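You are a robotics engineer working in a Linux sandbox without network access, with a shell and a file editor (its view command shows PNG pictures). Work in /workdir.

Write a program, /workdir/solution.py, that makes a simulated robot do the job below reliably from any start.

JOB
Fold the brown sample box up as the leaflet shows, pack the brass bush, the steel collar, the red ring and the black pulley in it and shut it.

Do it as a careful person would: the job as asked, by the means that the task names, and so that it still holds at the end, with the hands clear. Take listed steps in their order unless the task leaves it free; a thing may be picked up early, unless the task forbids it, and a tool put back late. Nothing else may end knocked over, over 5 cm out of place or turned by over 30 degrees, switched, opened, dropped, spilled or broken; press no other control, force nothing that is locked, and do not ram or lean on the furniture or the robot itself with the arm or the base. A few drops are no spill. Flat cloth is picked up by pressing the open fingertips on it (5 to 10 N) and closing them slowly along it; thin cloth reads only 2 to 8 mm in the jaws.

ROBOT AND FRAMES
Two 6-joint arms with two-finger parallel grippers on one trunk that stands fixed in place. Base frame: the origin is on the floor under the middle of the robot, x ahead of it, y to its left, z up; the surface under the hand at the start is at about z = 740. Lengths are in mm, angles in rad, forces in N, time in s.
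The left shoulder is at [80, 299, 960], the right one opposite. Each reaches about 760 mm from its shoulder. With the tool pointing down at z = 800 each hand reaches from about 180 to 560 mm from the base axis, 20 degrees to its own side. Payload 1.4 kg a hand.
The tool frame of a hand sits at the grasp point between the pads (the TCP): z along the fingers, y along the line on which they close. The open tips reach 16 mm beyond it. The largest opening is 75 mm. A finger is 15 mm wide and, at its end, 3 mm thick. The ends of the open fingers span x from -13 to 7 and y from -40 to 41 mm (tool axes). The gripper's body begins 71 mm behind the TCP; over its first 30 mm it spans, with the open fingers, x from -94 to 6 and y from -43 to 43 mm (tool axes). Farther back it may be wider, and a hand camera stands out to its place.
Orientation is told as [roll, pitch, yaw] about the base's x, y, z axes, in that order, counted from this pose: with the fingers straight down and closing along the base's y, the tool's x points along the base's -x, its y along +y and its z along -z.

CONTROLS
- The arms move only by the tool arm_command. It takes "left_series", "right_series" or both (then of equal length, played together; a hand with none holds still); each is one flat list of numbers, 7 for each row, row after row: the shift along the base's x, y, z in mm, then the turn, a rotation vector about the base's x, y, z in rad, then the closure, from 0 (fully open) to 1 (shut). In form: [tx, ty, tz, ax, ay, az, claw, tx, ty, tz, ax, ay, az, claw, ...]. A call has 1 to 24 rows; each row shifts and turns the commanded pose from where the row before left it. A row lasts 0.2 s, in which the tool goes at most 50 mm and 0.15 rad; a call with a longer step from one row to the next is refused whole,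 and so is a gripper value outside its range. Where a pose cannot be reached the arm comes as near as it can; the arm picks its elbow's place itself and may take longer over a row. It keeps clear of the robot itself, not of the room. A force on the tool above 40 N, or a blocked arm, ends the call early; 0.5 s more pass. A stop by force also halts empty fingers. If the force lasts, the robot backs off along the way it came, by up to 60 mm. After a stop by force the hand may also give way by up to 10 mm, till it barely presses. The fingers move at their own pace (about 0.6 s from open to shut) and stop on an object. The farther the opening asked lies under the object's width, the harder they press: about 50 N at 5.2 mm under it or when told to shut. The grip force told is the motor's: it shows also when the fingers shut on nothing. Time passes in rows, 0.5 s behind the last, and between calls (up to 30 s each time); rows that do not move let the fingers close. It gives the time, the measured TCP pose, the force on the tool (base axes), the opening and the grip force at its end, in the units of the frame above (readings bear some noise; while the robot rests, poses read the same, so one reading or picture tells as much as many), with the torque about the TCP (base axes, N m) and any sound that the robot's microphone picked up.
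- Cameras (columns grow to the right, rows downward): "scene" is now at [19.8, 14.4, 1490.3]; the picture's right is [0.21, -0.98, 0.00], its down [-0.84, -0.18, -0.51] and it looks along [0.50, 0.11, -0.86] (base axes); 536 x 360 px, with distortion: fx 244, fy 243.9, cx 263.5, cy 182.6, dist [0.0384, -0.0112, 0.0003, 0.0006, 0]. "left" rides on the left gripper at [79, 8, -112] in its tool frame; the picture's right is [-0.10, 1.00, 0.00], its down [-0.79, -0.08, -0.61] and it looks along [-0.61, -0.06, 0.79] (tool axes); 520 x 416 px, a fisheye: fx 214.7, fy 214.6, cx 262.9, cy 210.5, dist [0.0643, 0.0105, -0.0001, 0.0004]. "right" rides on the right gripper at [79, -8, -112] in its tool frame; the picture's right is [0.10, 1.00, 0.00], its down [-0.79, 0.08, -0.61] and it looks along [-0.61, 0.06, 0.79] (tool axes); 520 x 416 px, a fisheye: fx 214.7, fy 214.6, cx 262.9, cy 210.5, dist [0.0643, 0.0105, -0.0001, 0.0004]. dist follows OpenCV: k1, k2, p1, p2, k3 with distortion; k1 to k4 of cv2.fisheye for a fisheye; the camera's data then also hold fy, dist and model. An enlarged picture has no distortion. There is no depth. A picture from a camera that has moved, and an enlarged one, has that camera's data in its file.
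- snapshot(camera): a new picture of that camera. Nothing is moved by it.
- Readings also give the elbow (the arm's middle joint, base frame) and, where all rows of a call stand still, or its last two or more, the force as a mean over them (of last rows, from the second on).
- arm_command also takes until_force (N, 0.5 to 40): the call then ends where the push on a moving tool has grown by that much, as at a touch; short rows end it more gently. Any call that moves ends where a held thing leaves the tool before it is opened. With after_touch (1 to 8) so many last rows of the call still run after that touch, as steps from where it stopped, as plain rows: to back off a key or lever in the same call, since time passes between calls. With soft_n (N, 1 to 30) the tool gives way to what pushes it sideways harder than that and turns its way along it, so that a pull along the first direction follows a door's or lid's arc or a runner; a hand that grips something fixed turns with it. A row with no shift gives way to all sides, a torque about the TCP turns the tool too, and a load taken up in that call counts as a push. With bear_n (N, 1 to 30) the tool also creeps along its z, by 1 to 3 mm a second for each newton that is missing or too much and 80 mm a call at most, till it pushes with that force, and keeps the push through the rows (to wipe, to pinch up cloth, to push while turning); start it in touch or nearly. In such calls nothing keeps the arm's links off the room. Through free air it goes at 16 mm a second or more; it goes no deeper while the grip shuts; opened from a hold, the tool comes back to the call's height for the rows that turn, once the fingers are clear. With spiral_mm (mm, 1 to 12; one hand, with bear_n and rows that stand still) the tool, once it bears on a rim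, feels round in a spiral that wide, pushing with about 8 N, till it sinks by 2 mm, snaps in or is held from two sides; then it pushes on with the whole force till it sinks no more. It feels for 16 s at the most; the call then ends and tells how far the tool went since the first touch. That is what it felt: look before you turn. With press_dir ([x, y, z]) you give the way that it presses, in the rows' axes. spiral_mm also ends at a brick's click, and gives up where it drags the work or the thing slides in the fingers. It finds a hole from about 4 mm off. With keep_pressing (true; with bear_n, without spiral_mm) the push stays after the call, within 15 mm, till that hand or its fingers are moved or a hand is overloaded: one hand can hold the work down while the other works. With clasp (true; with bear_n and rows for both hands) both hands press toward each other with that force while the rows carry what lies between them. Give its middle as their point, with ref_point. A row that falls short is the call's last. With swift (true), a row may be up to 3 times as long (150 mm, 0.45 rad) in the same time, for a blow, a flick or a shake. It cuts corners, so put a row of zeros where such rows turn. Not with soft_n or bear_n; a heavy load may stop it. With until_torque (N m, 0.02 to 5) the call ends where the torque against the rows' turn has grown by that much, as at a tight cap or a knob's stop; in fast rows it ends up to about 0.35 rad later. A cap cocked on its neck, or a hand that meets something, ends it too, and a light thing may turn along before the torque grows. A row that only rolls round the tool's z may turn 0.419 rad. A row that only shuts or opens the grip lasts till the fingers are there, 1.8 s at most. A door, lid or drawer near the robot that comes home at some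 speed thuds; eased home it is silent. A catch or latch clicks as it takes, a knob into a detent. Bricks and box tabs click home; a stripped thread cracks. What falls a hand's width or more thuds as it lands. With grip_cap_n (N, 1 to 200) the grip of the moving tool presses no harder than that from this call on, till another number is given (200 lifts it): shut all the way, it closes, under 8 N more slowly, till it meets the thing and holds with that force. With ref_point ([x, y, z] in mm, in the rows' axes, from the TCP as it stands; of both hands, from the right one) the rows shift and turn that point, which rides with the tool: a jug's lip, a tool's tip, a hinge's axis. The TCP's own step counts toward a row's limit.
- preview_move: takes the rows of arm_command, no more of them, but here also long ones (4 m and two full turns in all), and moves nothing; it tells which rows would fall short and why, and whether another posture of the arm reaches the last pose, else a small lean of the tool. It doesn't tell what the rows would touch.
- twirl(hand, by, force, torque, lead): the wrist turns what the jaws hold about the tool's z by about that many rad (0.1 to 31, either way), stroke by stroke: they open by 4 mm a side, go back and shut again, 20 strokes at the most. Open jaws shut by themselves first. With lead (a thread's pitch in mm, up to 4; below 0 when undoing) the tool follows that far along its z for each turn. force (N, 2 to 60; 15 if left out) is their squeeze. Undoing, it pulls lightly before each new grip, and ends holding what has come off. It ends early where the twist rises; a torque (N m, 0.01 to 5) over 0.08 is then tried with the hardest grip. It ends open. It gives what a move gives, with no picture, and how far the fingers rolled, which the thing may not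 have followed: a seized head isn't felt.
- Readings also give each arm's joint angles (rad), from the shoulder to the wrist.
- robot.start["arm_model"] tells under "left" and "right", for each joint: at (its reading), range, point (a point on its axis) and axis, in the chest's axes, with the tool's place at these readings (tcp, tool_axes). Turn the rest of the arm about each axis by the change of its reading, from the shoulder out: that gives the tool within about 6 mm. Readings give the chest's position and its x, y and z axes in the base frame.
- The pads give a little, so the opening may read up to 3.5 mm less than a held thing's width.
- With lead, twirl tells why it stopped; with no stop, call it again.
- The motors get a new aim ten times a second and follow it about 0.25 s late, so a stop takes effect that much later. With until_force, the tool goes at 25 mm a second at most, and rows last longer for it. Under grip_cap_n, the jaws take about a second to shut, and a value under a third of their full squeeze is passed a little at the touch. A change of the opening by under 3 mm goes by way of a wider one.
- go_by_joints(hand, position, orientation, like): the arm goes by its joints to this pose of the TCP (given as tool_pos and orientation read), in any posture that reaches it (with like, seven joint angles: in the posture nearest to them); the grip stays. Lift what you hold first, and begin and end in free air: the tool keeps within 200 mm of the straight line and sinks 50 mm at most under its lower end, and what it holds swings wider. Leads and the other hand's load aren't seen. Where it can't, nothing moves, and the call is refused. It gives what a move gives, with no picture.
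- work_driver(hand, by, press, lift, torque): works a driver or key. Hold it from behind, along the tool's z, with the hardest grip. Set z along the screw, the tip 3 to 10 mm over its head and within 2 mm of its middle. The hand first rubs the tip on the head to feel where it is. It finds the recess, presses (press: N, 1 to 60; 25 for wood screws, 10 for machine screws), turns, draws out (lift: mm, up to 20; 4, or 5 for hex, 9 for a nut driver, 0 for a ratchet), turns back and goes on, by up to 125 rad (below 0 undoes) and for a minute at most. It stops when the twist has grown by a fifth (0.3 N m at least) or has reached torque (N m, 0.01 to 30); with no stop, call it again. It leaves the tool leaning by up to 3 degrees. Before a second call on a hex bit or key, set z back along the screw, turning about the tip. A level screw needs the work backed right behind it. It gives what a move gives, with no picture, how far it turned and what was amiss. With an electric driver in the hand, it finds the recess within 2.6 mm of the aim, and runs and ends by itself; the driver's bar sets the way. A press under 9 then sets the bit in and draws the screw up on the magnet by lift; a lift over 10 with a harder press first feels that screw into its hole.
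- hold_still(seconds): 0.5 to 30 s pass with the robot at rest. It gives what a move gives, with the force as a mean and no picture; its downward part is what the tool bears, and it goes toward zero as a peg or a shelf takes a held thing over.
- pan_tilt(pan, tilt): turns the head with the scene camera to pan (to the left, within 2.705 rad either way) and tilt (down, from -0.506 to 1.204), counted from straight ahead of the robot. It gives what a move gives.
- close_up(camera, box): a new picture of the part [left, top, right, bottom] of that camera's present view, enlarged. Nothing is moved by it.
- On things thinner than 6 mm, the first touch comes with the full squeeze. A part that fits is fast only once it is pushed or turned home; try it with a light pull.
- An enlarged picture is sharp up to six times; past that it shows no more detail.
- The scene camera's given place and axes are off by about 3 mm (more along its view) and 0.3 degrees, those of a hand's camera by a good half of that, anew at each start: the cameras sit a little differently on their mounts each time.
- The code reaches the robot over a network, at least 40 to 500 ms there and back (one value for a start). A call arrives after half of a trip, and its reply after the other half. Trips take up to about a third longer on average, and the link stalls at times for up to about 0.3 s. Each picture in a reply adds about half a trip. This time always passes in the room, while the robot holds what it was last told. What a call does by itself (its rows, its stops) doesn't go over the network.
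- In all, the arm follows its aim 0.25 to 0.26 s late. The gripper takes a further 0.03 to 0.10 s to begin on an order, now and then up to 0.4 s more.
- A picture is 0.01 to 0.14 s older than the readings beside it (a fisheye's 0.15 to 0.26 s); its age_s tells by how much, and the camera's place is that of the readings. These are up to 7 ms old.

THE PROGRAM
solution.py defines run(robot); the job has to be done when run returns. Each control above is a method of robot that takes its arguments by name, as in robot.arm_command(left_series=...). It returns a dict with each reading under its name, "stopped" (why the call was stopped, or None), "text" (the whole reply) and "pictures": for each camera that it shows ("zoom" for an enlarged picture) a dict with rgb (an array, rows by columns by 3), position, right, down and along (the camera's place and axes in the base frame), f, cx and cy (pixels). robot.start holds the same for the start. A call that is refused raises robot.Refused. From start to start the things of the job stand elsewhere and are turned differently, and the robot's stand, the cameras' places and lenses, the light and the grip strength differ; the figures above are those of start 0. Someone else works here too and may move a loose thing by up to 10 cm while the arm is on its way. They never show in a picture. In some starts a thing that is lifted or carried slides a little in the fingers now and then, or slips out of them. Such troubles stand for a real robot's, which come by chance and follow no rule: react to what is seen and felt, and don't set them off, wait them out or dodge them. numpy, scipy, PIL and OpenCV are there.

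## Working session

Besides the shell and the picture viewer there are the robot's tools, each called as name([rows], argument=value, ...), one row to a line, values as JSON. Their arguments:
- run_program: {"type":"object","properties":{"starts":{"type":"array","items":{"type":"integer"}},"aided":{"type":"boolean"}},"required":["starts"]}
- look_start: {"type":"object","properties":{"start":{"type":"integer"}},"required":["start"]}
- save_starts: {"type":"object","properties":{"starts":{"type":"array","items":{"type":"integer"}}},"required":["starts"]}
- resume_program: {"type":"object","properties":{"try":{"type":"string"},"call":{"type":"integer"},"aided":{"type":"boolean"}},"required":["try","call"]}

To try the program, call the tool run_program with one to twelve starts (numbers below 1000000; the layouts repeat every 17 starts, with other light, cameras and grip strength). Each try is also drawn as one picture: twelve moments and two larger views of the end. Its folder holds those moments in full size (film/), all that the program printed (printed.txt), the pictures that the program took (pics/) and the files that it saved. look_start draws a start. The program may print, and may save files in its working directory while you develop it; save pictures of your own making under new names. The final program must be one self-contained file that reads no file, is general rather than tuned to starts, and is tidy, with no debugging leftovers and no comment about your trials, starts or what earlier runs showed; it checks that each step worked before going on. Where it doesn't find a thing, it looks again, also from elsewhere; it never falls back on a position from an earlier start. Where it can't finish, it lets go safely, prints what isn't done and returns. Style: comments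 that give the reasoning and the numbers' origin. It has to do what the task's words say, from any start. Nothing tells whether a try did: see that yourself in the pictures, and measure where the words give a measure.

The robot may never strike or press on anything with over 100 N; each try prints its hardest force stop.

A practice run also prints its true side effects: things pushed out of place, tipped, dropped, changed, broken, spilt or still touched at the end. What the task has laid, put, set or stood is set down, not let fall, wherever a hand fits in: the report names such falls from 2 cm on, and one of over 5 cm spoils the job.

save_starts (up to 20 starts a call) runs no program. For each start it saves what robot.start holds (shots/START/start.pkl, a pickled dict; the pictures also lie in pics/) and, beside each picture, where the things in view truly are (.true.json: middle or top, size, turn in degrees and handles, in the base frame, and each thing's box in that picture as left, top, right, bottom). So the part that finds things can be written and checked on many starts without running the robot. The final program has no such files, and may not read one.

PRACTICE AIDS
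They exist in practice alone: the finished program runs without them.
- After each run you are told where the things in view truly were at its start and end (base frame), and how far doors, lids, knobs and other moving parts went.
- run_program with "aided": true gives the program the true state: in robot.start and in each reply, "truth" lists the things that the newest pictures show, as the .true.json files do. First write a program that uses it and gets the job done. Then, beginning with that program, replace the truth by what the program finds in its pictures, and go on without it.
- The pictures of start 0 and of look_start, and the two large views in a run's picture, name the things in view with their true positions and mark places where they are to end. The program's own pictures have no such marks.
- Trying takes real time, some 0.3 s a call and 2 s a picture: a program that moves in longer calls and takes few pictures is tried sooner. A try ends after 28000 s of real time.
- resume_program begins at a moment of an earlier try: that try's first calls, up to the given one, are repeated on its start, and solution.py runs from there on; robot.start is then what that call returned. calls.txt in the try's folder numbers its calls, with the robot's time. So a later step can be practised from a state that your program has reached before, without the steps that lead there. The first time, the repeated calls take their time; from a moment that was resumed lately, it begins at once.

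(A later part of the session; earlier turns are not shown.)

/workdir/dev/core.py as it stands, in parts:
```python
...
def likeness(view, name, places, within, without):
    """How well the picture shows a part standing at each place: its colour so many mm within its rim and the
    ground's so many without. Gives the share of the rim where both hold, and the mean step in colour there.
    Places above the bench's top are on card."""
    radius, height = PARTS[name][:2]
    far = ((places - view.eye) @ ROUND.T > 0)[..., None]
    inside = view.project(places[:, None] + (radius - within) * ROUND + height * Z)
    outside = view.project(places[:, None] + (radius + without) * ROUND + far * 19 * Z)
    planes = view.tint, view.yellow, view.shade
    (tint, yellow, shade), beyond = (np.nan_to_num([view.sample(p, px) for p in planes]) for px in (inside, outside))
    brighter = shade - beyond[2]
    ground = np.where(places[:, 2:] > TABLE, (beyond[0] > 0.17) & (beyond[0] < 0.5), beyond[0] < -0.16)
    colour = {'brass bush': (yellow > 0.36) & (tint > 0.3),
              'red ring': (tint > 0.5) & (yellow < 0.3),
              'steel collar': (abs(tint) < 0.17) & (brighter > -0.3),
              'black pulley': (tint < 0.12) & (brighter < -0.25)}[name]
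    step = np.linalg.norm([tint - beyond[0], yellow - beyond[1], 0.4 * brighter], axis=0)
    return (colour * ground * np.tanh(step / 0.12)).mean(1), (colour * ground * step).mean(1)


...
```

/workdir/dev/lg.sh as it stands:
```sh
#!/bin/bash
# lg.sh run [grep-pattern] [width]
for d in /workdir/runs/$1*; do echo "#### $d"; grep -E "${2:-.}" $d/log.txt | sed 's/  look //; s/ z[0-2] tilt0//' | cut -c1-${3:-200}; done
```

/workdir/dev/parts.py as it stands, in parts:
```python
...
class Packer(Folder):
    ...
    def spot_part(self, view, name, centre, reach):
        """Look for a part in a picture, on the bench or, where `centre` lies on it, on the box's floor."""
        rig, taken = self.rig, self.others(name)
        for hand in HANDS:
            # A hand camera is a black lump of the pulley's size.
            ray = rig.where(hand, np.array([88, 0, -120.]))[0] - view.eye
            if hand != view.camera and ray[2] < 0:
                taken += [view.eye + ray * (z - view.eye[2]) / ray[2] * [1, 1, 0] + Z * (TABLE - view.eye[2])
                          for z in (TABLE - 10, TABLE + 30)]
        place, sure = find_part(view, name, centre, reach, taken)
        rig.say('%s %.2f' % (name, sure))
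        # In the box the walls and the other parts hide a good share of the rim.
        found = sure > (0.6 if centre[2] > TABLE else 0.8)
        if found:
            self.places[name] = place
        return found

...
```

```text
truly, at the end (base frame, mm): brown sample box middle [472.0, -99.0, 741.0], turned 176.0 degrees; brass bush middle [430.0, 256.0, 750.0], turned 109.0 degrees; brown sample box inside top [472.0, -101.0, 743.0], turned 176.0 degrees; steel collar middle [669.0, -344.0, 748.0], turned -65.0 degrees; red ring middle [498.0, -455.0, 749.0], turned 100.0 degrees; black pulley middle [582.0, 360.0, 749.0], turned 106.0 degrees; brown sample box right lid wing middle [351.0, -290.0, 741.0], turned to 0.0 degrees (shut 90.0, open 0.0); brown sample box right back ear middle [349.0, -190.0, 741.0], turned to 0.0 degrees (shut 90.0, open 0.0); brown sample box lid middle [457.0, -295.0, 741.0], turned to 0.0 degrees (shut 90.0, open 0.0); brown sample box lid flap middle [450.0, -385.0, 741.0], turned to 0.0 degrees (shut 90.0, open 0.0); brown sample box back wall middle [464.0, -200.0, 741.0], turned to -0.0 degrees (shut 90.0, open 0.0); brown sample box right side middle [356.0, -90.0, 741.0], turned to 0.0 degrees (shut 90.0, open 0.0); brown sample box left lid wing middle [561.0, -306.0, 741.0], turned to 0.0 degrees (shut 90.0, open 0.0); brown sample box left back ear middle [579.0, -208.0, 741.0], turned to 0.0 degrees (shut 90.0, open 0.0); brown sample box right front ear middle [365.0, 12.0, 741.0], turned to -0.0 degrees (shut 90.0, open 0.0); brown sample box inner wall middle [484.0, 56.0, 741.0], turned to 0.0 degrees (shut 90.0, open 0.0)
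truly, parts that move: brown sample box right back ear turns from 90 (shut) to 0 (open) degrees: 0 at the start, 0 to 0 on the way, 0 at the end; brown sample box right side turns from 90 (shut) to 0 (open) degrees: 0 at the start, 0 to 0 on the way, 0 at the end; brown sample box right front ear turns from 90 (shut) to 0 (open) degrees: -0 at the start, -0 to -0 on the way, -0 at the end; brown sample box right lid wing turns from 90 (shut) to 0 (open) degrees: 0 at the start, 0 to 0 on the way, 0 at the end; brown sample box back wall turns from 90 (shut) to 0 (open) degrees: -0 at the start, -0 to -0 on the way, -0 at the end; brown sample box lid turns from 90 (shut) to 0 (open) degrees: 0 at the start, 0 to 0 on the way, 0 at the end; brown sample box inner wall turns from 90 (shut) to 0 (open) degrees: 0 at the start, 0 to 0 on the way, 0 at the end; brown sample box wall top turns from 90 (shut) to 0 (open) degrees: -0 at the start, -0 to -0 on the way, -0 at the end

start 24: the program ran to its end; ended at 323 s after 187 calls; force stops 0; side effects: none; picture: runs/080_start24/film.png
truly, at the start (base frame, mm): brown sample box middle [399.0, -6.0, 741.0], turned 162.0 degrees; brass bush middle [635.0, 208.0, 750.0], turned -150.0 degrees; brown sample box inside top [399.0, -8.0, 743.0], turned 162.0 degrees; steel collar middle [315.0, -366.0, 748.0], turned -100.0 degrees; red ring middle [278.0, -453.0, 749.0], turned -47.0 degrees; black pulley middle [450.0, 275.0, 749.0], turned 121.0 degrees; brown sample box right lid wing middle [238.0, -164.0, 741.0], turned to 0.0 degrees (shut 90.0, open 0.0); brown sample box lid middle [339.0, -193.0, 741.0], turned to 0.0 degrees (shut 90.0, open 0.0); brown sample box back wall middle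 [368.0, -102.0, 741.0], turned to -0.0 degrees (shut 90.0, open 0.0); brown sample box right back ear middle [259.0, -66.0, 741.0], turned to 0.0 degrees (shut 90.0, open 0.0); brown sample box lid flap middle [312.0, -280.0, 741.0], turned to 0.0 degrees (shut 90.0, open 0.0); brown sample box left lid wing middle [439.0, -228.0, 741.0], turned to 0.0 degrees (shut 90.0, open 0.0); brown sample box left back ear middle [479.0, -137.0, 741.0], turned to 0.0 degrees (shut 90.0, open 0.0); brown sample box right side middle [289.0, 29.0, 741.0], turned to 0.0 degrees (shut 90.0, open 0.0); brown sample box left side middle [509.0, -42.0, 741.0], turned to 0.0 degrees (shut 90.0, open 0.0); brown sample box front wall middle [430.0, 90.0, 741.0], turned to -0.0 degrees (shut 90.0, open 0.0)
truly, at the end (base frame, mm): brown sample box middle [399.0, -6.0, 741.0], turned 162.0 degrees; brass bush middle [635.0, 208.0, 750.0], turned -150.0 degrees; brown sample box inside top [399.0, -8.0, 743.0], turned 162.0 degrees; steel collar middle [315.0, -366.0, 748.0], turned -100.0 degrees; red ring middle [278.0, -453.0, 749.0], turned -47.0 degrees; black pulley middle [374.0, 416.0, 749.0], turned 146.0 degrees; brown sample box lid flap middle [312.0, -280.0, 741.0], turned to 0.0 degrees (shut 90.0, open 0.0); brown sample box lid middle [339.0, -193.0, 741.0], turned to 0.0 degrees (shut 90.0, open 0.0); brown sample box left lid wing middle [439.0, -228.0, 741.0], turned to 0.0 degrees (shut 90.0, open 0.0); brown sample box right lid wing middle [238.0, -164.0, 741.0], turned to 0.0 degrees (shut 90.0, open 0.0); brown sample box right front ear middle [320.0, 127.0, 741.0], turned to -0.0 degrees (shut 90.0, open 0.0); brown sample box back wall middle [368.0, -102.0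, 741.0], turned to -0.0 degrees (shut 90.0, open 0.0); brown sample box inner wall middle [446.0, 141.0, 741.0], turned to 0.0 degrees (shut 90.0, open 0.0); brown sample box left back ear middle [479.0, -137.0, 741.0], turned to 0.0 degrees (shut 90.0, open 0.0); brown sample box wall top middle [438.0, 116.0, 741.0], turned to -0.0 degrees (shut 90.0, open 0.0); brown sample box front wall middle [430.0, 90.0, 741.0], turned to -0.0 degrees (shut 90.0, open 0.0)
truly, parts that move: brown sample box right lid wing turns from 90 (shut) to 0 (open) degrees: 0 at the start, 0 to 0 on the way, 0 at the end; brown sample box lid turns from 90 (shut) to 0 (open) degrees: 0 at the start, 0 to 0 on the way, 0 at the end; brown sample box back wall turns from 90 (shut) to 0 (open) degrees: -0 at the start, -0 to -0 on the way, -0 at the end; brown sample box right back ear turns from 90 (shut) to 0 (open) degrees: 0 at the start, 0 to 0 on the way, 0 at the end; brown sample box lid flap turns from 90 (shut) to 0 (open) degrees: 0 at the start, 0 to 0 on the way, 0 at the end; brown sample box left lid wing turns from 90 (shut) to 0 (open) degrees: 0 at the start, 0 to 0 on the way, 0 at the end; brown sample box left back ear turns from 90 (shut) to 0 (open) degrees: 0 at the start, 0 to 0 on the way, 0 at the end; brown sample box right side turns from 90 (shut) to 0 (open) degrees: 0 at the start, 0 to 0 on the way, 0 at the end

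start 25: the program ran to its end; ended at 1567 s after 971 calls; force stops 0; side effects: none; picture: runs/080_start25/film.png
truly, at the start (base frame, mm): brown sample box middle [317.0, 218.0, 741.0], turned 179.0 degrees; brass bush middle [292.0, 491.0, 750.0], turned -33.0 degrees; brown sample box inside top [317.0, 217.0, 743.0], turned 179.0 degrees; steel collar middle [443.0, -172.0, 748.0], turned -105.0 degrees; red ring middle [325.0, -188.0, 749.0], turned -96.0 degrees; black pulley middle [549.0, 380.0, 749.0], turned -53.0 degrees; brown sample box front wall middle [319.0, 319.0, 741.0], turned to -0.0 degrees (shut 90.0, open 0.0); brown sample box wall top middle [320.0, 347.0, 741.0], turned to -0.0 degrees (shut 90.0, open 0.0); brown sample box right side middle [201.0, 221.0, 741.0], turned to 0.0 degrees (shut 90.0, open 0.0); brown sample box right front ear middle [204.0, 323.0, 741.0], turned to -0.0 degrees (shut 90.0, open 0.0); brown sample box inner wall middle [320.0, 373.0, 741.0], turned to 0.0 degrees (shut 90.0, open 0.0); brown sample box lid middle [312.0, 22.0, 741.0], turned to 0.0 degrees (shut 90.0, open 0.0); brown sample box right lid wing middle [207.0, 22.0, 741.0], turned to 0.0 degrees (shut 90.0, open 0.0); brown sample box lid flap middle [310.0, -69.0, 741.0], turned to 0.0 degrees (shut 90.0, open 0.0); brown sample box left side middle [432.0, 216.0, 741.0], turned to 0.0 degrees (shut 90.0, open 0.0); brown sample box left front ear middle [435.0, 318.0, 741.0], turned to -0.0 degrees (shut 90.0, open 0.0)
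truly, at the end (base frame, mm): brown sample box middle [383.0, 4.0, 741.0], turned -179.0 degrees; brass bush middle [346.0, 38.0, 753.0], turned 168.0 degrees; brown sample box inside top [383.0, 2.0, 743.0], turned -179.0 degrees; steel collar middle [427.0, -38.0, 751.0], turned -32.0 degrees; red ring middle [349.0, -28.0, 752.0], turned -27.0 degrees; black pulley middle [413.0, 34.0, 752.0], turned -150.0 degrees; brown sample box lid flap middle [387.0, -243.0, 838.0], turned to 79.0 degrees (shut 90.0, open 0.0); brown sample box lid middle [386.0, -182.0, 790.0], turned to -1.7 degrees (shut 90.0, open 0.0); brown sample box wall top middle [382.0, 77.0, 790.0], turned to 79.8 degrees (shut 90.0, open 0.0); brown sample box left back ear middle [450.0, -73.0, 766.0], turned to 81.1 degrees (shut 90.0, open 0.0); brown sample box right back ear middle [319.0, -75.0, 766.0], turned to 81.1 degrees (shut 90.0, open 0.0); brown sample box left lid wing middle [476.0, -176.0, 808.0], turned to 79.7 degrees (shut 90.0, open 0.0); brown sample box left side middle [475.0, 5.0, 766.0], turned to 88.7 degrees (shut 90.0, open 0.0); brown sample box back wall middle [385.0, -95.0, 752.0], turned to 25.2 degrees (shut 90.0, open 0.0); brown sample box right lid wing middle [296.0, -179.0, 808.0], turned to 78.7 degrees (shut 90.0, open 0.0); brown sample box inner wall middle [382.0, 73.0, 767.0], turned to 99.2 degrees (shut 90.0, open 0.0)
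truly, parts that move: brown sample box front wall turns from 90 (shut) to 0 (open) degrees: -0 at the start, -0.3 to 94.5 on the way, 89.5 at the end; brown sample box wall top turns from 90 (shut) to 0 (open) degrees: -0 at the start, -0 to 97.6 on the way, 79.8 at the end; brown sample box right side turns from 90 (shut) to 0 (open) degrees: 0 at the start, 0 to 138.8 on the way, 88.7 at the end; brown sample box right front ear turns from 90 (shut) to 0 (open) degrees: -0 at the start, -6.2 to 137.2 on the way, 89.6 at the end; brown sample box inner wall turns from 90 (shut) to 0 (open) degrees: 0 at the start, 0 to 109.4 on the way, 99.2 at the end; brown sample box lid turns from 90 (shut) to 0 (open) degrees: 0 at the start, -1.8 to 11.4 on the way, -1.7 at the end; brown sample box right lid wing turns from 90 (shut) to 0 (open) degrees: 0 at the start, 0 to 139.5 on the way, 78.7 at the end; brown sample box lid flap turns from 90 (shut) to 0 (open) degrees: 0 at the start, 0 to 139.6 on the way, 79 at the end

start 28: the program ran to its end; ended at 1034 s after 603 calls; force stops 0; side effects: sample box front is still touched; sample box lid is still touched; picture: runs/080_start28/film.png
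truly, at the start (base frame, mm): brown sample box middle [439.0, -64.0, 741.0], turned 21.0 degrees; brass bush middle [475.0, 361.0, 750.0], turned -2.0 degrees; brown sample box inside top [438.0, -62.0, 743.0], turned 21.0 degrees; steel collar middle [533.0, -351.0, 748.0], turned -146.0 degrees; red ring middle [325.0, -337.0, 749.0], turned 52.0 degrees; black pulley middle [552.0, 215.0, 749.0], turned -129.0 degrees; brown sample box lid flap middle [338.0, 205.0, 741.0], turned to 0.0 degrees (shut 90.0, open 0.0); brown sample box lid middle [370.0, 120.0, 741.0], turned to 0.0 degrees (shut 90.0, open 0.0); brown sample box left front ear middle [367.0, -201.0, 741.0], turned to -0.0 degrees (shut 90.0, open 0.0); brown sample box right lid wing middle [467.0, 160.0, 741.0], turned to 0.0 degrees (shut 90.0, open 0.0); brown sample box left lid wing middle [270.0, 86.0, 741.0], turned to 0.0 degrees (shut 90.0, open 0.0)
truly, at the end (base frame, mm): brown sample box middle [394.0, -122.0, 743.0], turned 0.0 degrees; brass bush middle [475.0, 361.0, 750.0], turned -2.0 degrees; brown sample box inside top [394.0, -120.0, 745.0], turned 0.0 degrees; steel collar middle [277.0, -374.0, 748.0], turned 140.0 degrees; red ring middle [375.0, -421.0, 749.0], turned 37.0 degrees; black pulley middle [380.0, 343.0, 749.0], turned -112.0 degrees; brown sample box inner wall middle [394.0, -199.0, 772.0], turned to 108.5 degrees (shut 90.0, open 0.0); brown sample box front wall middle [394.0, -204.0, 769.0], turned to 76.0 degrees (shut 90.0, open 0.0); brown sample box wall top middle [394.0, -206.0, 794.0], turned to 74.9 degrees (shut 90.0, open 0.0); brown sample box lid flap middle [393.0, 165.0, 742.0], turned to 0.2 degrees (shut 90.0, open 0.0); brown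 sample box lid middle [393.0, 74.0, 741.0], turned to -0.0 degrees (shut 90.0, open 0.0); brown sample box left front ear middle [318.0, -187.0, 779.0], turned to 104.4 degrees (shut 90.0, open 0.0); brown sample box right front ear middle [471.0, -187.0, 779.0], turned to 103.8 degrees (shut 90.0, open 0.0); brown sample box left lid wing middle [288.0, 77.0, 742.0], turned to 0.3 degrees (shut 90.0, open 0.0); brown sample box right lid wing middle [499.0, 78.0, 742.0], turned to 0.2 degrees (shut 90.0, open 0.0); brown sample box left side middle [292.0, -121.0, 765.0], turned to 64.8 degrees (shut 90.0, open 0.0)
truly, parts that move: brown sample box lid flap turns from 90 (shut) to 0 (open) degrees: 0 at the start, 0 to 0.2 on the way, 0.2 at the end; brown sample box lid turns from 90 (shut) to 0 (open) degrees: 0 at the start, 0 to 1.5 on the way, -0 at the end; brown sample box left front ear turns from 90 (shut) to 0 (open) degrees: -0 at the start, -5 to 170.2 on the way, 104.4 at the end; brown sample box right lid wing turns from 90 (shut) to 0 (open) degrees: 0 at the start, 0 to 0.2 on the way, 0.2 at the end; brown sample box left lid wing turns from 90 (shut) to 0 (open) degrees: 0 at the start, 0 to 0.4 on the way, 0.3 at the end; brown sample box inner wall turns from 90 (shut) to 0 (open) degrees: 0 at the start, 0 to 114.4 on the way, 108.5 at the end; brown sample box wall top turns from 90 (shut) to 0 (open) degrees: -0 at the start, -0.2 to 116.6 on the way, 74.9 at the end; brown sample box left side turns from 90 (shut) to 0 (open) degrees: 0 at the start, 0 to 138.1 on the way, 64.8 at the end

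start 29: the program ran to its end; ended at 1111 s after 669 calls; force stops 0; side effects: none; picture: runs/080_start29/film.png
truly, at the start (base frame, mm): brown sample box middle [492.0, 115.0, 741.0], turned 167.0 degrees; brass bush middle [693.0, 298.0, 750.0], turned 97.0 degrees; brown sample box inside top [492.0, 113.0, 743.0], turned 167.0 degrees; steel collar middle [492.0, -300.0, 748.0], turned 174.0 degrees; red ring middle [340.0, -250.0, 749.0], turned -98.0 degrees; black pulley middle [354.0, 354.0, 749.0], turned -39.0 degrees; brown sample box right lid wing middle [344.0, -55.0, 741.0], turned to 0.0 degrees (shut 90.0, open 0.0); brown sample box right back ear middle [357.0, 44.0, 741.0], turned to 0.0 degrees (shut 90.0, open 0.0); brown sample box lid middle [447.0, -76.0, 741.0], turned to 0.0 degrees (shut 90.0, open 0.0); brown sample box lid flap middle [426.0, -164.0, 741.0], turned to 0.0 degrees (shut 90.0, open 0.0); brown sample box back wall middle [469.0, 17.0, 741.0], turned to -0.0 degrees (shut 90.0, open 0.0); brown sample box right side middle [380.0, 142.0, 741.0], turned to 0.0 degrees (shut 90.0, open 0.0); brown sample box right front ear middle [403.0, 241.0, 741.0], turned to -0.0 degrees (shut 90.0, open 0.0); brown sample box left lid wing middle [548.0, -103.0, 741.0], turned to 0.0 degrees (shut 90.0, open 0.0); brown sample box front wall middle [515.0, 213.0, 741.0], turned to -0.0 degrees (shut 90.0, open 0.0); brown sample box wall top middle [522.0, 240.0, 741.0], turned to -0.0 degrees (shut 90.0, open 0.0)
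truly, at the end (base frame, mm): brown sample box middle [388.0, 5.0, 741.0], turned -178.0 degrees; brass bush middle [416.0, 38.0, 753.0], turned 11.0 degrees; brown sample box inside top [388.0, 3.0, 743.0], turned -178.0 degrees; steel collar middle [356.0, -27.0, 751.0], turned -96.0 degrees; red ring middle [422.0, -24.0, 752.0], turned -15.0 degrees; black pulley middle [352.0, 34.0, 752.0], turned -134.0 degrees; brown sample box lid flap middle [399.0, -240.0, 842.0], turned to 79.4 degrees (shut 90.0, open 0.0); brown sample box lid middle [396.0, -180.0, 793.0], turned to -1.7 degrees (shut 90.0, open 0.0); brown sample box wall top middle [385.0, 78.0, 790.0], turned to 79.5 degrees (shut 90.0, open 0.0); brown sample box left back ear middle [457.0, -70.0, 766.0], turned to 81.5 degrees (shut 90.0, open 0.0); brown sample box left lid wing middle [486.0, -171.0, 810.0], turned to 79.3 degrees (shut 90.0, open 0.0); brown sample box right lid wing middle [305.0, -179.0, 810.0], turned to 78.8 degrees (shut 90.0, open 0.0); brown sample box right back ear middle [326.0, -75.0, 766.0], turned to 81.4 degrees (shut 90.0, open 0.0); brown sample box left side middle [480.0, 9.0, 766.0], turned to 88.7 degrees (shut 90.0, open 0.0); brown sample box inner wall middle [385.0, 74.0, 767.0], turned to 99.5 degrees (shut 90.0, open 0.0); brown sample box back wall middle [392.0, -94.0, 752.0], turned to 26.5 degrees (shut 90.0, open 0.0)
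truly, parts that move: brown sample box right lid wing turns from 90 (shut) to 0 (open) degrees: 0 at the start, 0 to 139.3 on the way, 78.8 at the end; brown sample box right back ear turns from 90 (shut) to 0 (open) degrees: 0 at the start, -4.1 to 136.8 on the way, 81.4 at the end; brown sample box lid turns from 90 (shut) to 0 (open) degrees: 0 at the start, -1.8 to 11.6 on the way, -1.7 at the end; brown sample box lid flap turns from 90 (shut) to 0 (open) degrees: 0 at the start, 0 to 140.3 on the way, 79.4 at the end; brown sample box back wall turns from 90 (shut) to 0 (open) degrees: -0 at the start, -1.9 to 81.5 on the way, 26.5 at the end; brown sample box right side turns from 90 (shut) to 0 (open) degrees: 0 at the start, 0 to 137.3 on the way, 88.6 at the end; brown sample box right front ear turns from 90 (shut) to 0 (open) degrees: -0 at the start, -3.9 to 136.8 on the way, 89.7 at the end; brown sample box left lid wing turns from 90 (shut) to 0 (open) degrees: 0 at the start, 0 to 140.2 on the way, 79.3 at the end

start 31: the program ran to its end; ended at 72 s after 56 calls; force stops 0; side effects: none; picture: runs/080_start31/film.png
truly, at the start (base frame, mm): brown sample box middle [423.0, 72.0, 741.0], turned -178.0 degrees; brass bush middle [537.0, 364.0, 750.0], turned 80.0 degrees; brown sample box inside top [423.0, 71.0, 743.0], turned -178.0 degrees; steel collar middle [529.0, -229.0, 748.0], turned -144.0 degrees; red ring middle [476.0, -354.0, 749.0], turned 84.0 degrees; black pulley middle [382.0, 372.0, 749.0], turned -6.0 degrees; brown sample box right lid wing middle [326.0, -131.0, 741.0], turned to 0.0 degrees (shut 90.0, open 0.0); brown sample box front wall middle [419.0, 173.0, 741.0], turned to -0.0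 degrees (shut 90.0, open 0.0); brown sample box wall top middle [418.0, 200.0, 741.0], turned to -0.0 degrees (shut 90.0, open 0.0); brown sample box right front ear middle [303.0, 170.0, 741.0], turned to -0.0 degrees (shut 90.0, open 0.0); brown sample box inner wall middle [416.0, 227.0, 741.0], turned to 0.0 degrees (shut 90.0, open 0.0); brown sample box right back ear middle [311.0, -32.0, 741.0], turned to 0.0 degrees (shut 90.0, open 0.0); brown sample box lid middle [431.0, -124.0, 741.0], turned to 0.0 degrees (shut 90.0, open 0.0); brown sample box right side middle [307.0, 68.0, 741.0], turned to 0.0 degrees (shut 90.0, open 0.0); brown sample box back wall middle [427.0, -28.0, 741.0], turned to -0.0 degrees (shut 90.0, open 0.0); brown sample box lid flap middle [434.0, -215.0, 741.0], turned to 0.0 degrees (shut 90.0, open 0.0)
truly, at the end (base frame, mm): brown sample box middle [423.0, 72.0, 741.0], turned -178.0 degrees; brass bush middle [537.0, 364.0, 750.0], turned 80.0 degrees; brown sample box inside top [423.0, 71.0, 743.0], turned -178.0 degrees; steel collar middle [529.0, -229.0, 748.0], turned -144.0 degrees; red ring middle [476.0, -354.0, 749.0], turned 84.0 degrees; black pulley middle [382.0, 372.0, 749.0], turned -6.0 degrees; brown sample box inner wall middle [416.0, 227.0, 741.0], turned to 0.0 degrees (shut 90.0, open 0.0); brown sample box wall top middle [418.0, 200.0, 741.0], turned to -0.0 degrees (shut 90.0, open 0.0); brown sample box lid flap middle [434.0, -215.0, 741.0], turned to 0.0 degrees (shut 90.0, open 0.0); brown sample box right front ear middle [303.0, 170.0, 741.0], turned to -0.0 degrees (shut 90.0, open 0.0); brown sample box front wall middle [419.0, 173.0, 741.0], turned to -0.0 degrees (shut 90.0, open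 0.0); brown sample box right lid wing middle [326.0, -131.0, 741.0], turned to 0.0 degrees (shut 90.0, open 0.0); brown sample box left front ear middle [534.0, 179.0, 741.0], turned to -0.0 degrees (shut 90.0, open 0.0); brown sample box lid middle [431.0, -124.0, 741.0], turned to 0.0 degrees (shut 90.0, open 0.0); brown sample box right side middle [307.0, 68.0, 741.0], turned to 0.0 degrees (shut 90.0, open 0.0); brown sample box left lid wing middle [536.0, -122.0, 741.0], turned to 0.0 degrees (shut 90.0, open 0.0)
truly, parts that move: brown sample box right lid wing turns from 90 (shut) to 0 (open) degrees: 0 at the start, 0 to 0 on the way, 0 at the end; brown sample box front wall turns from 90 (shut) to 0 (open) degrees: -0 at the start, -0 to -0 on the way, -0 at the end; brown sample box wall top turns from 90 (shut) to 0 (open) degrees: -0 at the start, -0 to -0 on the way, -0 at the end; brown sample box right front ear turns from 90 (shut) to 0 (open) degrees: -0 at the start, -0 to -0 on the way, -0 at the end; brown sample box inner wall turns from 90 (shut) to 0 (open) degrees: 0 at the start, 0 to 0 on the way, 0 at the end; brown sample box right back ear turns from 90 (shut) to 0 (open) degrees: 0 at the start, 0 to 0 on the way, 0 at the end; brown sample box lid turns from 90 (shut) to 0 (open) degrees: 0 at the start, 0 to 0 on the way, 0 at the end; brown sample box right side turns from 90 (shut) to 0 (open) degrees: 0 at the start, 0 to 0 on the way, 0 at the end

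start 32: the program ran to its end; ended at 105 s after 64 calls; force stops 0; side effects: none; picture: runs/080_start32/film.png
truly, at the start (base frame, mm): brown sample box middle [485.0, 173.0, 741.0], turned -175.0 degrees; brass bush middle [681.0, 447.0, 750.0], turned -39.0 degrees; brown sample box inside top [485.0, 171.0, 743.0], turned -175.0 degrees; steel collar middle [643.0, -302.0, 748.0], turned -54.0 degrees; red ring middle [458.0, -229.0, 749.0], turned -38.0 degrees; black pulley middle [592.0, 480.0, 749.0], turned 89.0 degrees; brown sample box right lid wing middle [399.0, -35.0, 741.0], turned to 0.0 degrees (shut 90.0, open 0.0); brown sample box right back ear middle [379.0, 62.0, 741.0], turned to 0.0 degrees (shut 90.0, open 0.0); brown sample box lid middle [503.0, -23.0, 741.0], turned to 0.0 degrees (shut 90.0, open 0.0); brown sample box lid flap middle [511.0, -113.0, 741.0], turned to 0.0 degrees (shut 90.0, open 0.0); brown sample box back wall middle [494.0, 72.0, 741.0], turned to -0.0 degrees (shut 90.0, open 0.0); brown sample box right side middle [370.0, 162.0, 741.0], turned to 0.0 degrees (shut 90.0, open 0.0); brown sample box left lid wing middle [608.0, -16.0, 741.0], turned to 0.0 degrees (shut 90.0, open 0.0); brown sample box left back ear middle [609.0, 84.0, 741.0], turned to 0.0 degrees (shut 90.0, open 0.0); brown sample box right front ear middle [361.0, 264.0, 741.0], turned to -0.0 degrees (shut 90.0, open 0.0); brown sample box inner wall middle [471.0, 327.0, 741.0], turned to 0.0 degrees (shut 90.0, open 0.0)
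truly, at the end (base frame, mm): brown sample box middle [485.0, 173.0, 741.0], turned -175.0 degrees; brass bush middle [681.0, 447.0, 750.0], turned -39.0 degrees; brown sample box inside top [485.0, 171.0, 743.0], turned -175.0 degrees; steel collar middle [643.0, -302.0, 748.0], turned -54.0 degrees; red ring middle [387.0, -335.0, 749.0], turned -63.0 degrees; black pulley middle [592.0, 480.0, 749.0], turned 89.0 degrees; brown sample box inner wall middle [471.0, 327.0, 741.0], turned to 0.0 degrees (shut 90.0, open 0.0); brown sample box left front ear middle [591.0, 285.0, 741.0], turned to -0.0 degrees (shut 90.0, open 0.0); brown sample box wall top middle [473.0, 300.0, 741.0], turned to -0.0 degrees (shut 90.0, open 0.0); brown sample box front wall middle [476.0, 273.0, 741.0], turned to -0.0 degrees (shut 90.0, open 0.0); brown sample box lid flap middle [511.0, -113.0, 741.0], turned to 0.0 degrees (shut 90.0, open 0.0); brown sample box right lid wing middle [399.0, -35.0, 741.0], turned to 0.0 degrees (shut 90.0, open 0.0); brown sample box left side middle [600.0, 183.0, 741.0], turned to 0.0 degrees (shut 90.0, open 0.0); brown sample box right front ear middle [361.0, 264.0, 741.0], turned to -0.0 degrees (shut 90.0, open 0.0); stores carton middle [894.0, 416.0, 771.0], turned -91.0 degrees; stores carton middle [884.0, 579.0, 782.0], turned -88.0 degrees
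truly, parts that move: brown sample box right lid wing turns from 90 (shut) to 0 (open) degrees: 0 at the start, 0 to 0 on the way, 0 at the end; brown sample box right back ear turns from 90 (shut) to 0 (open) degrees: 0 at the start, 0 to 0 on the way, 0 at the end; brown sample box lid turns from 90 (shut) to 0 (open) degrees: 0 at the start, 0 to 0 on the way, 0 at the end; brown sample box lid flap turns from 90 (shut) to 0 (open) degrees: 0 at the start, 0 to 0 on the way, 0 at the end; brown sample box back wall turns from 90 (shut) to 0 (open) degrees: -0 at the start, -0 to -0 on the way, -0 at the end; brown sample box right side turns from 90 (shut) to 0 (open) degrees: 0 at the start, 0 to 0 on the way, 0 at the end; brown sample box left lid wing turns from 90 (shut) to 0 (open) degrees: 0 at the start, 0 to 0 on the way, 0 at the end; brown sample box left back ear turns from 90 (shut) to 0 (open) degrees: 0 at the start, 0 to 0 on the way, 0 at the end
```

```bash
cd /workdir; for d in runs/080_start*; do echo "## $d"; grep -E '!! [0-9]+ ' $d/log.txt | grep -vE '(bush|collar|ring|pulley) [01]\.[0-9]+$' | sed -E 's/^ *!! [0-9]+ //' | cut -c1-210 | awk '{c[$0]++; if(c[$0]==1) o[++n]=$0} END{for(i=1;i<=n;i++) print c[o[i]]"x "o[i]}' | grep -v '== '; tail -4 $d/log.txt | grep -E 'Error|Trouble' | cut -c1-200; done
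```

```text
## runs/080_start17
8x the red ring is not where it was
15x the steel collar is not where it was
2x TROUBLE the parts cannot be cleared out of the way @ sides:131 bring:122 clear_bench:219
1x TROUBLE a pose was out of reach @ sides:131 bring:122 clear_bench:218 survey:50 move:128
rig.Trouble: a pose was out of reach
## runs/080_start19
17x the black pulley is not where it was
3x TROUBLE the parts cannot be cleared out of the way @ sides:131 bring:122 clear_bench:219
1x stopped in row 4 (right hand): the force on the tool passed its limit at 40 N (the readings are from after the stop); the commanded pose is now the measured one
9x the steel collar is not where it was
rig.Trouble: the parts cannot be cleared out of the way
## runs/080_start20
1x the black pulley is not where it was
4x the brass bush is not where it was
3x TROUBLE a pose was out of reach @ sides:131 bring:125 drag:99 move:128
rig.Trouble: a pose was out of reach
## runs/080_start21
4x the red ring is not where it was
1x the steel collar is not where it was
5x the brass bush is not where it was
1x TROUBLE the parts cannot be cleared out of the way @ sides:131 bring:122 clear_bench:219
2x TROUBLE the left hand does not reach the side+ @ sides:132 stand_up:274 overfold:248 across:130
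rig.Trouble: the left hand does not reach the side+
## runs/080_start22
22x the black pulley is not where it was
3x TROUBLE the parts cannot be cleared out of the way @ sides:131 bring:122 clear_bench:219
7x the fingers have landed on the black pulley
rig.Trouble: the parts cannot be cleared out of the way
## runs/080_start23
30x the brass bush is not where it was
3x TROUBLE the parts cannot be cleared out of the way @ sides:131 bring:122 clear_bench:219
rig.Trouble: the parts cannot be cleared out of the way
## runs/080_start24
1x the black pulley is not where it was
28x the brass bush is not where it was
3x TROUBLE the parts cannot be cleared out of the way @ sides:131 bring:122 clear_bench:219
rig.Trouble: the parts cannot be cleared out of the way
## runs/080_start25
24x the red ring is not where it was
2x TROUBLE the parts cannot be cleared out of the way @ sides:131 bring:122 clear_bench:219
22x the steel collar is not where it was
8x the black pulley is not where it was
11x the brass bush is not where it was
1x TROUBLE not packed: steel collar, red ring @ fill:167 pack:262
1x TROUBLE not packed: steel collar @ fill:167 pack:262
1x TROUBLE a pose was out of reach @ fill:168 peer_in:66 travel:168 move:128
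rig.Trouble: a pose was out of reach
## runs/080_start28
8x the steel collar is not where it was
1x TROUBLE the parts cannot be cleared out of the way @ sides:131 bring:122 clear_bench:219
3x TROUBLE the tabs do not click into their slots @ front:149 roll_in:356
rig.Trouble: the tabs do not click into their slots
## runs/080_start29
10x the steel collar is not where it was
1x TROUBLE the parts cannot be cleared out of the way @ sides:131 bring:122 clear_bench:219
1x the steel collar is not where it was put
1x the red ring is not where it was
1x TROUBLE a pose was out of reach @ fill:168 peer_in:66 travel:168 move:128
rig.Trouble: a pose was out of reach
## runs/080_start31
3x TROUBLE not found: steel collar @ sides:131 bring:122 clear_bench:206 survey:60
rig.Trouble: not found: steel collar
## runs/080_start32
3x the red ring is not where it was
1x stopped in row 8 (right hand): the held thing left the tool; the commanded pose is now the measured one
3x the black pulley is not where it was
1x TROUBLE a pose was out of reach @ sides:131 bring:122 clear_bench:218 survey:50 move:128
rig.Trouble: a pose was out of reach
```

```bash
cd /workdir; sed -i 's/np.where(places\[:, 2:\] > TABLE,/np.where(places[:, 2:] > TABLE + 1,/' dev/core.py; sed -i 's/0.6 if centre\[2\] > TABLE else/0.6 if centre[2] > TABLE + 1 else/' dev/parts.py
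for s in 17 32 29 25 20; do echo "## $s"; grep -E -B1 'TROUBLE a pose' runs/080_start$s/log.txt | head -2 | cut -c1-330; done; echo "## 19"; grep -B3 -A2 'passed its limit' runs/080_start19/log.txt | cut -c1-200| head -8; echo "## 21"; grep -B2 'does not reach' runs/080_start21/log.txt | head -3 | cut -c1-200; echo '## 31'; grep 'collar' runs/080_start31/log.txt | head -24 | grep '!!' | tr '\n' ' '; echo '## 22'; grep -B4 'landed on' runs/080_start22/log.txt | head -6 | cut -c1-160; echo "## 29"; awk '/== fill/,/END/' runs/080_start29/log.txt | grep -E 'part|!!' | head -40| cut -c1-130
```

```text
## 17
   > 178 right hand out of reach, approached as far as the arm can: row 3 (row 3: joint 4 at its end (1 is at the shoulder); short by 11.0 mm and 0.0 rad)
  !! 178 TROUBLE a pose was out of reach @ sides:131 bring:122 clear_bench:218 survey:50 move:128
## 32
   > 63 left hand out of reach, approached as far as the arm can: row 3 (row 3: the arm can't take that pose from this posture; short by 13.0 mm and 0.0 rad)
  !! 63 TROUBLE a pose was out of reach @ sides:131 bring:122 clear_bench:218 survey:50 move:128
## 29
   > 668 left hand out of reach, approached as far as the arm can: row 13 (row 13: the arm would meet the other arm; short by 17.0 mm and 0.07 rad)
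  !! 668 TROUBLE a pose was out of reach @ fill:168 peer_in:66 travel:168 move:128
## 25
   > 971 left hand out of reach, approached as far as the arm can: row 13 (row 13: the arm would meet the other arm; short by 5.0 mm and 0.017 rad)
  !! 971 TROUBLE a pose was out of reach @ fill:168 peer_in:66 travel:168 move:128
## 20
   > 87 right hand out of reach, approached as far as the arm can: row 5 (row 5: the arm would meet the robot's body; short by 3.0 mm and 0.0 rad)
  !! 87 TROUBLE a pose was out of reach @ sides:131 bring:125 drag:99 move:128
## 19
    155 part steel collar right [ 670.5 -182.7    0. ] err [125.5  19.3] true z (8.0, 0)
  !! 157 steel collar 0.65
    157 part steel collar right [ 682.1 -281.9    0. ] err [137.1 -79.9] true z (8.0, 0)
   > 158 stopped in row 4 (right hand): the force on the tool passed its limit at 40 N (the readings are from after the stop); the commanded pose is now the measured one
  !! 159 stopped in row 4 (right hand): the force on the tool passed its limit at 40 N (the readings are from after the stop); the commanded pose is now the measured one
  look scene 0.97 222 d0 #163 t272 box 333,170,168 (true 332,170,169 z1 tilt0) 
  !! 163 steel collar 0.97
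## 21
    157 held side+ w36.5 g7 F [-1.5  0.8 11.5] M [-1.2 -1.3 -0.8] s+=80.3
  look left 1.00 156 d0 #161 t248 box 395,134,176 (true 391,133,176 z1 tilt0) s+=44(43)
  !! 161 TROUBLE the left hand does not reach the side+ @ sides:132 stand_up:274 overfold:248 across:130
## 31
  !! 2 steel collar 0.71   !! 3 steel collar 0.65   !! 4 steel collar 0.75   !! 6 steel collar 0.68   !! 7 steel collar 0.65   !! 8 steel collar 0.79   !! 10 steel collar 0.57   !! 11 steel collar 0.65   !! 12 steel collar 0.75   !! 14 steel collar 0.72   !! 15 steel collar 0.63   !! 16 steel collar 0.79 ## 22
    83 part black pulley left [500.4 243.7  -0. ] err [10.4  4.7] true z (9.0, 0)
  !! 85 black pulley 0.99
    85 part black pulley left [501.6 245.6  -0. ] err [11.6  6.6] true z (9.0, 0)
    88 ground 12.4 black pulley w72.0 g0 F [0.3 0.8 9.3] M [-0.9  0.4 -0.4] 
  !! 88 the fingers have landed on the black pulley
--
## 29
  !! 566 == fill
  !! 568 black pulley 1.00
    568 part black pulley left [373.8 420.8   0. ] err [-17.2   7.8] true z (9.0, 0)
  !! 584 black pulley 0.90
    584 part black pulley left [341.6  35.6   3. ] err [-10.4   1.6] true z (12.0, 0)
  !! 587 brass bush 1.00
    587 part brass bush left [472.4 395.1   0. ] err [-13.6  11.1] true z (10.0, 0)
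  !! 603 brass bush 1.00
    603 part brass bush left [406.3  40.    3. ] err [-8.7  2. ] true z (13.0, 0)
  !! 606 steel collar 0.05
  !! 606 the steel collar is not where it was
  !! 609 steel collar 0.99
    609 part steel collar scene [ 345.2 -415.    -0. ] err [1.2 3. ] true z (8.0, 0)
  !! 611 steel collar 0.97
    611 part steel collar right [ 337.2 -417.8    0. ] err [-6.8  0.2] true z (8.0, 0)
  !! 628 steel collar 0.60
  !! 628 the steel collar is not where it was put
  !! 631 steel collar 0.59
    631 part steel collar scene None err None true z (11.0, 0)
  !! 632 steel collar 0.63
    632 part steel collar left None err None true z (11.0, 0)
  !! 633 steel collar 0.57
    633 part steel collar right None err None true z (11.0, 0)
  !! 635 steel collar 0.59
    635 part steel collar scene None err None true z (11.0, 0)
  !! 636 steel collar 0.60
    636 part steel collar left None err None true z (11.0, 0)
  !! 637 steel collar 0.46
    637 part steel collar right None err None true z (11.0, 0)
  !! 639 steel collar 1.00
    639 part steel collar left [349.4 -22.    3. ] err [-6.6  5. ] true z (11.0, 0)
  !! 641 red ring 0.10
  !! 641 the red ring is not where it was
  !! 645 red ring 0.80
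    645 part red ring scene None err None true z (9.0, 0)
  !! 646 red ring 0.00
    646 part red ring left None err None true z (9.0, 0)
  !! 647 red ring 1.00
    647 part red ring right [ 380.  -338.7   -0. ] err [-4.   5.3] true z (9.0, 0)
  !! 649 red ring 1.00
```

```bash
cd /workdir; dev/lg.sh 080_start28 . 260 | awk '/== front/,/TROUBLE the tabs/' | head -48 | sed -E 's/ M \[[^]]*\]//; s/ be[+-]=[-0-9.]+(\([-0-9]+\))?//g; s/; the commanded.*//' | cut -c1-165
```

```text
  !! 281 == front
right 0.99 125 d0 #283 t519 box 388,-125,359 (true 391,-126,359) s+=77(76) fe+=76(76) s-=79(79) fe-=78(78)
    288 shut inner w57.8 g8 F [-0.7 -1.3 20. ] 
    290 held inner w47.7 g10 F [ 0.7 -2.  22.2] in=18.4 to=24.5
right 0.99 144 d0 #294 t539 box 388,-126,359 (true 391,-126,359) to=3(7) in=16(4) s+=76(76) fe+=76(76) s-=80(79) fe-=78(78)
right 0.96 179 d0 #296 t543 box 388,-126,359 (true 391,-126,359) to=2(7) in=9(4) s+=77(76) fe+=76(76) s-=79(79) fe-=78(78)
right 1.00 140 d0 #298 t546 box 388,-125,360 (true 391,-126,359) to=2(7) in=9(4) s+=76(76) fe+=76(76) s-=79(79) fe-=78(78)
    303 shut inner w54.0 g8 F [-0.9 -0.8 15.3] in=4.1 to=6.6
    305 held inner w42.2 g10 F [-0.7 -0.5 12.1] in=38.4 to=19.7
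right 1.00 150 d0 #309 t569 box 389,-125,359 (true 391,-126,359) to=3(7) in=20(16) s+=76(76) fe+=76(76) s-=79(79) fe-=78(78)
right 0.97 174 d0 #311 t573 box 389,-125,359 (true 391,-126,359) to=3(7) in=19(16) s+=76(76) fe+=75(76) s-=79(79) fe-=78(78)
    314 caught inner w4.2 g1 F [-1.8 -0.6 -0.1] in=24.2 to=14.2
    315 pinched inner w2.1 g55 F [ 0.6 -0.1  0.2] in=26.2 to=15.1 fr=2.3
    316 up r28 front w2.1 g55 F [-2.6 -5.5  0.5] fe-=87.7 in=14.3 to=10.0 s-=75.7 fr=83.7 fe+=87.3
    319 top front w2.1 g54 F [-1.7 -5.5  9.6] fe-=77.8 in=39.9 to=51.2 s-=75.6 fr=47.3 fe+=75.7
right 0.95 196 d0 #324 t602 box 388,-127,0 (true 393,-126,0) fr=26(45) to=65(28) in=13(20) s+=77(76) fe+=77(76) s-=78(76) fe-=78(78)
right 0.99 158 d1 #326 t606 box 389,-124,360 (true 393,-126,0) fr=44(45) to=35(28) in=11(20) s+=73(76) fe+=77(76) s-=76(76) fe-=77(78)
    327 [-21.  62.  -2.  -4.] [-11.  57.] front w61.6 g0 F [-0.7 -6.1  4.8] fe-=113.6 in=20.2 to=35.4 s-=74.6 fr=95.6 fe+=110.2
    328 [-34  55  -2  -5] [-20.  52.] front w61.6 g0 F [ 0.1 -5.4  5.8] fe-=145.0 in=20.4 to=46.9 s-=70.1 fr=103.5 fe+=147.5
    329 [-34  52   0 -15] [-20.  48.] front w62.3 g3 F [ 0.1 -1.6 15.3] fe-=152.8 in=20.1 to=51.0 s-=67.4 fr=106.5 fe+=152.5
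    330 [-14  48   2 -15] [-17.  48.] front w62.7 g6 F [-0.9  4.3 14.1] fe-=149.7 in=19.2 to=49.2 s-=64.0 fr=107.1 fe+=149.6
    331 [-35  52  -2  -5] [-29.  51.] front w61.8 g0 F [ 0.2 -3.8  5. ] fe-=150.9 in=21.5 to=45.6 s-=61.9 fr=109.9 fe+=150.9
    332 [-35  52   0 -10] [-28.  48.] front w62.1 g2 F [ 0.4 -1.5 10.5] fe-=153.6 in=22.4 to=46.6 s-=60.2 fr=111.3 fe+=153.5
    333 [-34  52   0 -18] [-28.  39.] front w62.3 g4 F [ 1.5  2.  11.6] fe-=164.7 in=26.7 to=67.4 s-=56.3 fr=114.8 fe+=164.7
    334 [-14  48   2 -18] [-18.  36.] front w62.9 g6 F [ 0.5  6.4 13.5] fe-=170.2 in=24.5 to=103.7 s-=58.3 fr=106.8 fe+=169.7
    335 [-35  52  -2  -5] [-35.  40.] front w61.8 g0 F [-0.3  0.6  1.2] fe-=159.1 in=24.2 to=87.0 s-=60.5 fr=91.8 fe+=158.2
    336 [-35  52   0 -10] [-26.  32.] front w61.9 g2 F [1.1 0.4 2.5] fe-=160.8 in=28.3 to=99.7 s-=60.8 fr=86.9 fe+=160.0
    337 [-33.  32.   0.  -4.] [-33.  23.] front w49.0 g0 F [-1.1 -0.7  3.1] fe-=159.4 in=30.7 to=104.7 s-=61.6 fr=81.5 fe+=158.5
    338 [-29.  27.   0.  -4.] [-29.  22.] front w37.0 g0 F [-1.9 -0.1  1.8] fe-=161.4 in=32.7 to=107.0 s-=61.7 fr=83.2 fe+=160.7
    339 [-25.  23.   0.  -4.] [-25.  19.] front w28.1 g2 F [-0.1  0.   1.5] fe-=165.7 in=34.4 to=112.4 s-=62.3 fr=88.7 fe+=165.3
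    340 [-24  12   0  -4] [-23.  15.] front w26.2 g2 F [-0.9  0.6  5.6] fe-=165.4 in=34.1 to=116.6 s-=62.6 fr=90.1 fe+=164.6
    342 low [-1. 14.] front w6.7 g55 F [ 0.3 -0.4  1.4] fe-=106.9 in=112.9 to=71.2 s-=62.9 fr=85.7 fe+=106.2
    344 drag 8 10.3 front w6.8 g24 F [ 2.2 -0.9  8.1] fe-=107.9 in=112.7 to=71.3 s-=63.1 fr=86.7 fe+=107.2
    346 drag 20 9.1 front w6.8 g24 F [-0.1 -0.4 20.3] fe-=107.9 in=112.7 to=71.4 s-=63.1 fr=86.7 fe+=107.2
    348 drag 26 8.3 front w6.8 g24 F [-0.1 -0.3 25. ] fe-=107.9 in=112.7 to=71.4 s-=63.1 fr=86.7 fe+=107.2
    350 drag 30 4.3 front w6.8 g21 F [-0.3 -0.8 23.8] fe-=107.8 in=112.5 to=71.6 s-=63.1 fr=86.5 fe+=107.1
    352 drag 33 0.5 front w6.5 g20 F [-1.4 -0.3 26.8] fe-=107.7 in=112.5 to=71.6 s-=63.2 fr=86.4 fe+=106.6
    355 [-24  12   0  -4] [-15.   4.] front w28.3 g1 F [-0.8 -0.6  2. ] fe-=110.0 in=104.9 to=77.3 s-=63.4 fr=74.5 fe+=108.8
    356 [-24.  12.   0.  -0.] [-16.   6.] front w28.3 g1 F [-0.5 -0.8 -0.2] fe-=110.6 in=104.9 to=77.2 s-=63.4 fr=75.0 fe+=109.3
    357 [-24.  12.   0.   2.] [-18.   9.] front w28.3 g1 F [ 1.5 -0.7 -0.3] fe-=111.3 in=105.0 to=77.1 s-=63.4 fr=75.5 fe+=110.0
    358 [-24.  12.   0.   4.] [-18.  11.] front w28.3 g0 F [-0.5 -1.1 -0.3] fe-=111.7 in=105.0 to=77.0 s-=63.4 fr=75.6 fe+=110.4
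    360 low [-1.  9.] front w6.3 g54 F [0.8 0.  0.2] fe-=108.6 in=113.3 to=70.8 s-=63.7 fr=87.5 fe+=107.9
    362 drag 8 6.0 front w6.7 g24 F [1.  0.4 9.2] fe-=108.5 in=113.1 to=71.0 s-=63.7 fr=87.3 fe+=107.9
    364 drag 20 4.5 front w6.7 g24 F [ 0.2  0.4 20. ] fe-=108.4 in=112.9 to=71.1 s-=63.7 fr=87.1 fe+=107.7
    366 drag 26 3.9 front w6.7 g24 F [-0.6 -0.9 25. ] fe-=108.3 in=112.8 to=71.2 s-=63.7 fr=87.0 fe+=107.6
    368 drag 30 0.6 front w6.7 g21 F [ 0.1 -0.1 24.8] fe-=108.2 in=112.7 to=71.3 s-=63.7 fr=86.8 fe+=107.5
    370 drag 33 -0.9 front w6.5 g20 F [-1.5  0.  29. ] fe-=108.2 in=112.7 to=71.3 s-=63.7 fr=86.9 fe+=107.5
    373 [-24  12   0  -4] [-15.   4.] front w27.7 g1 F [-0.8 -1.   2.3] fe-=106.2 in=107.1 to=75.8 s-=63.7 fr=75.0 fe+=105.5
```

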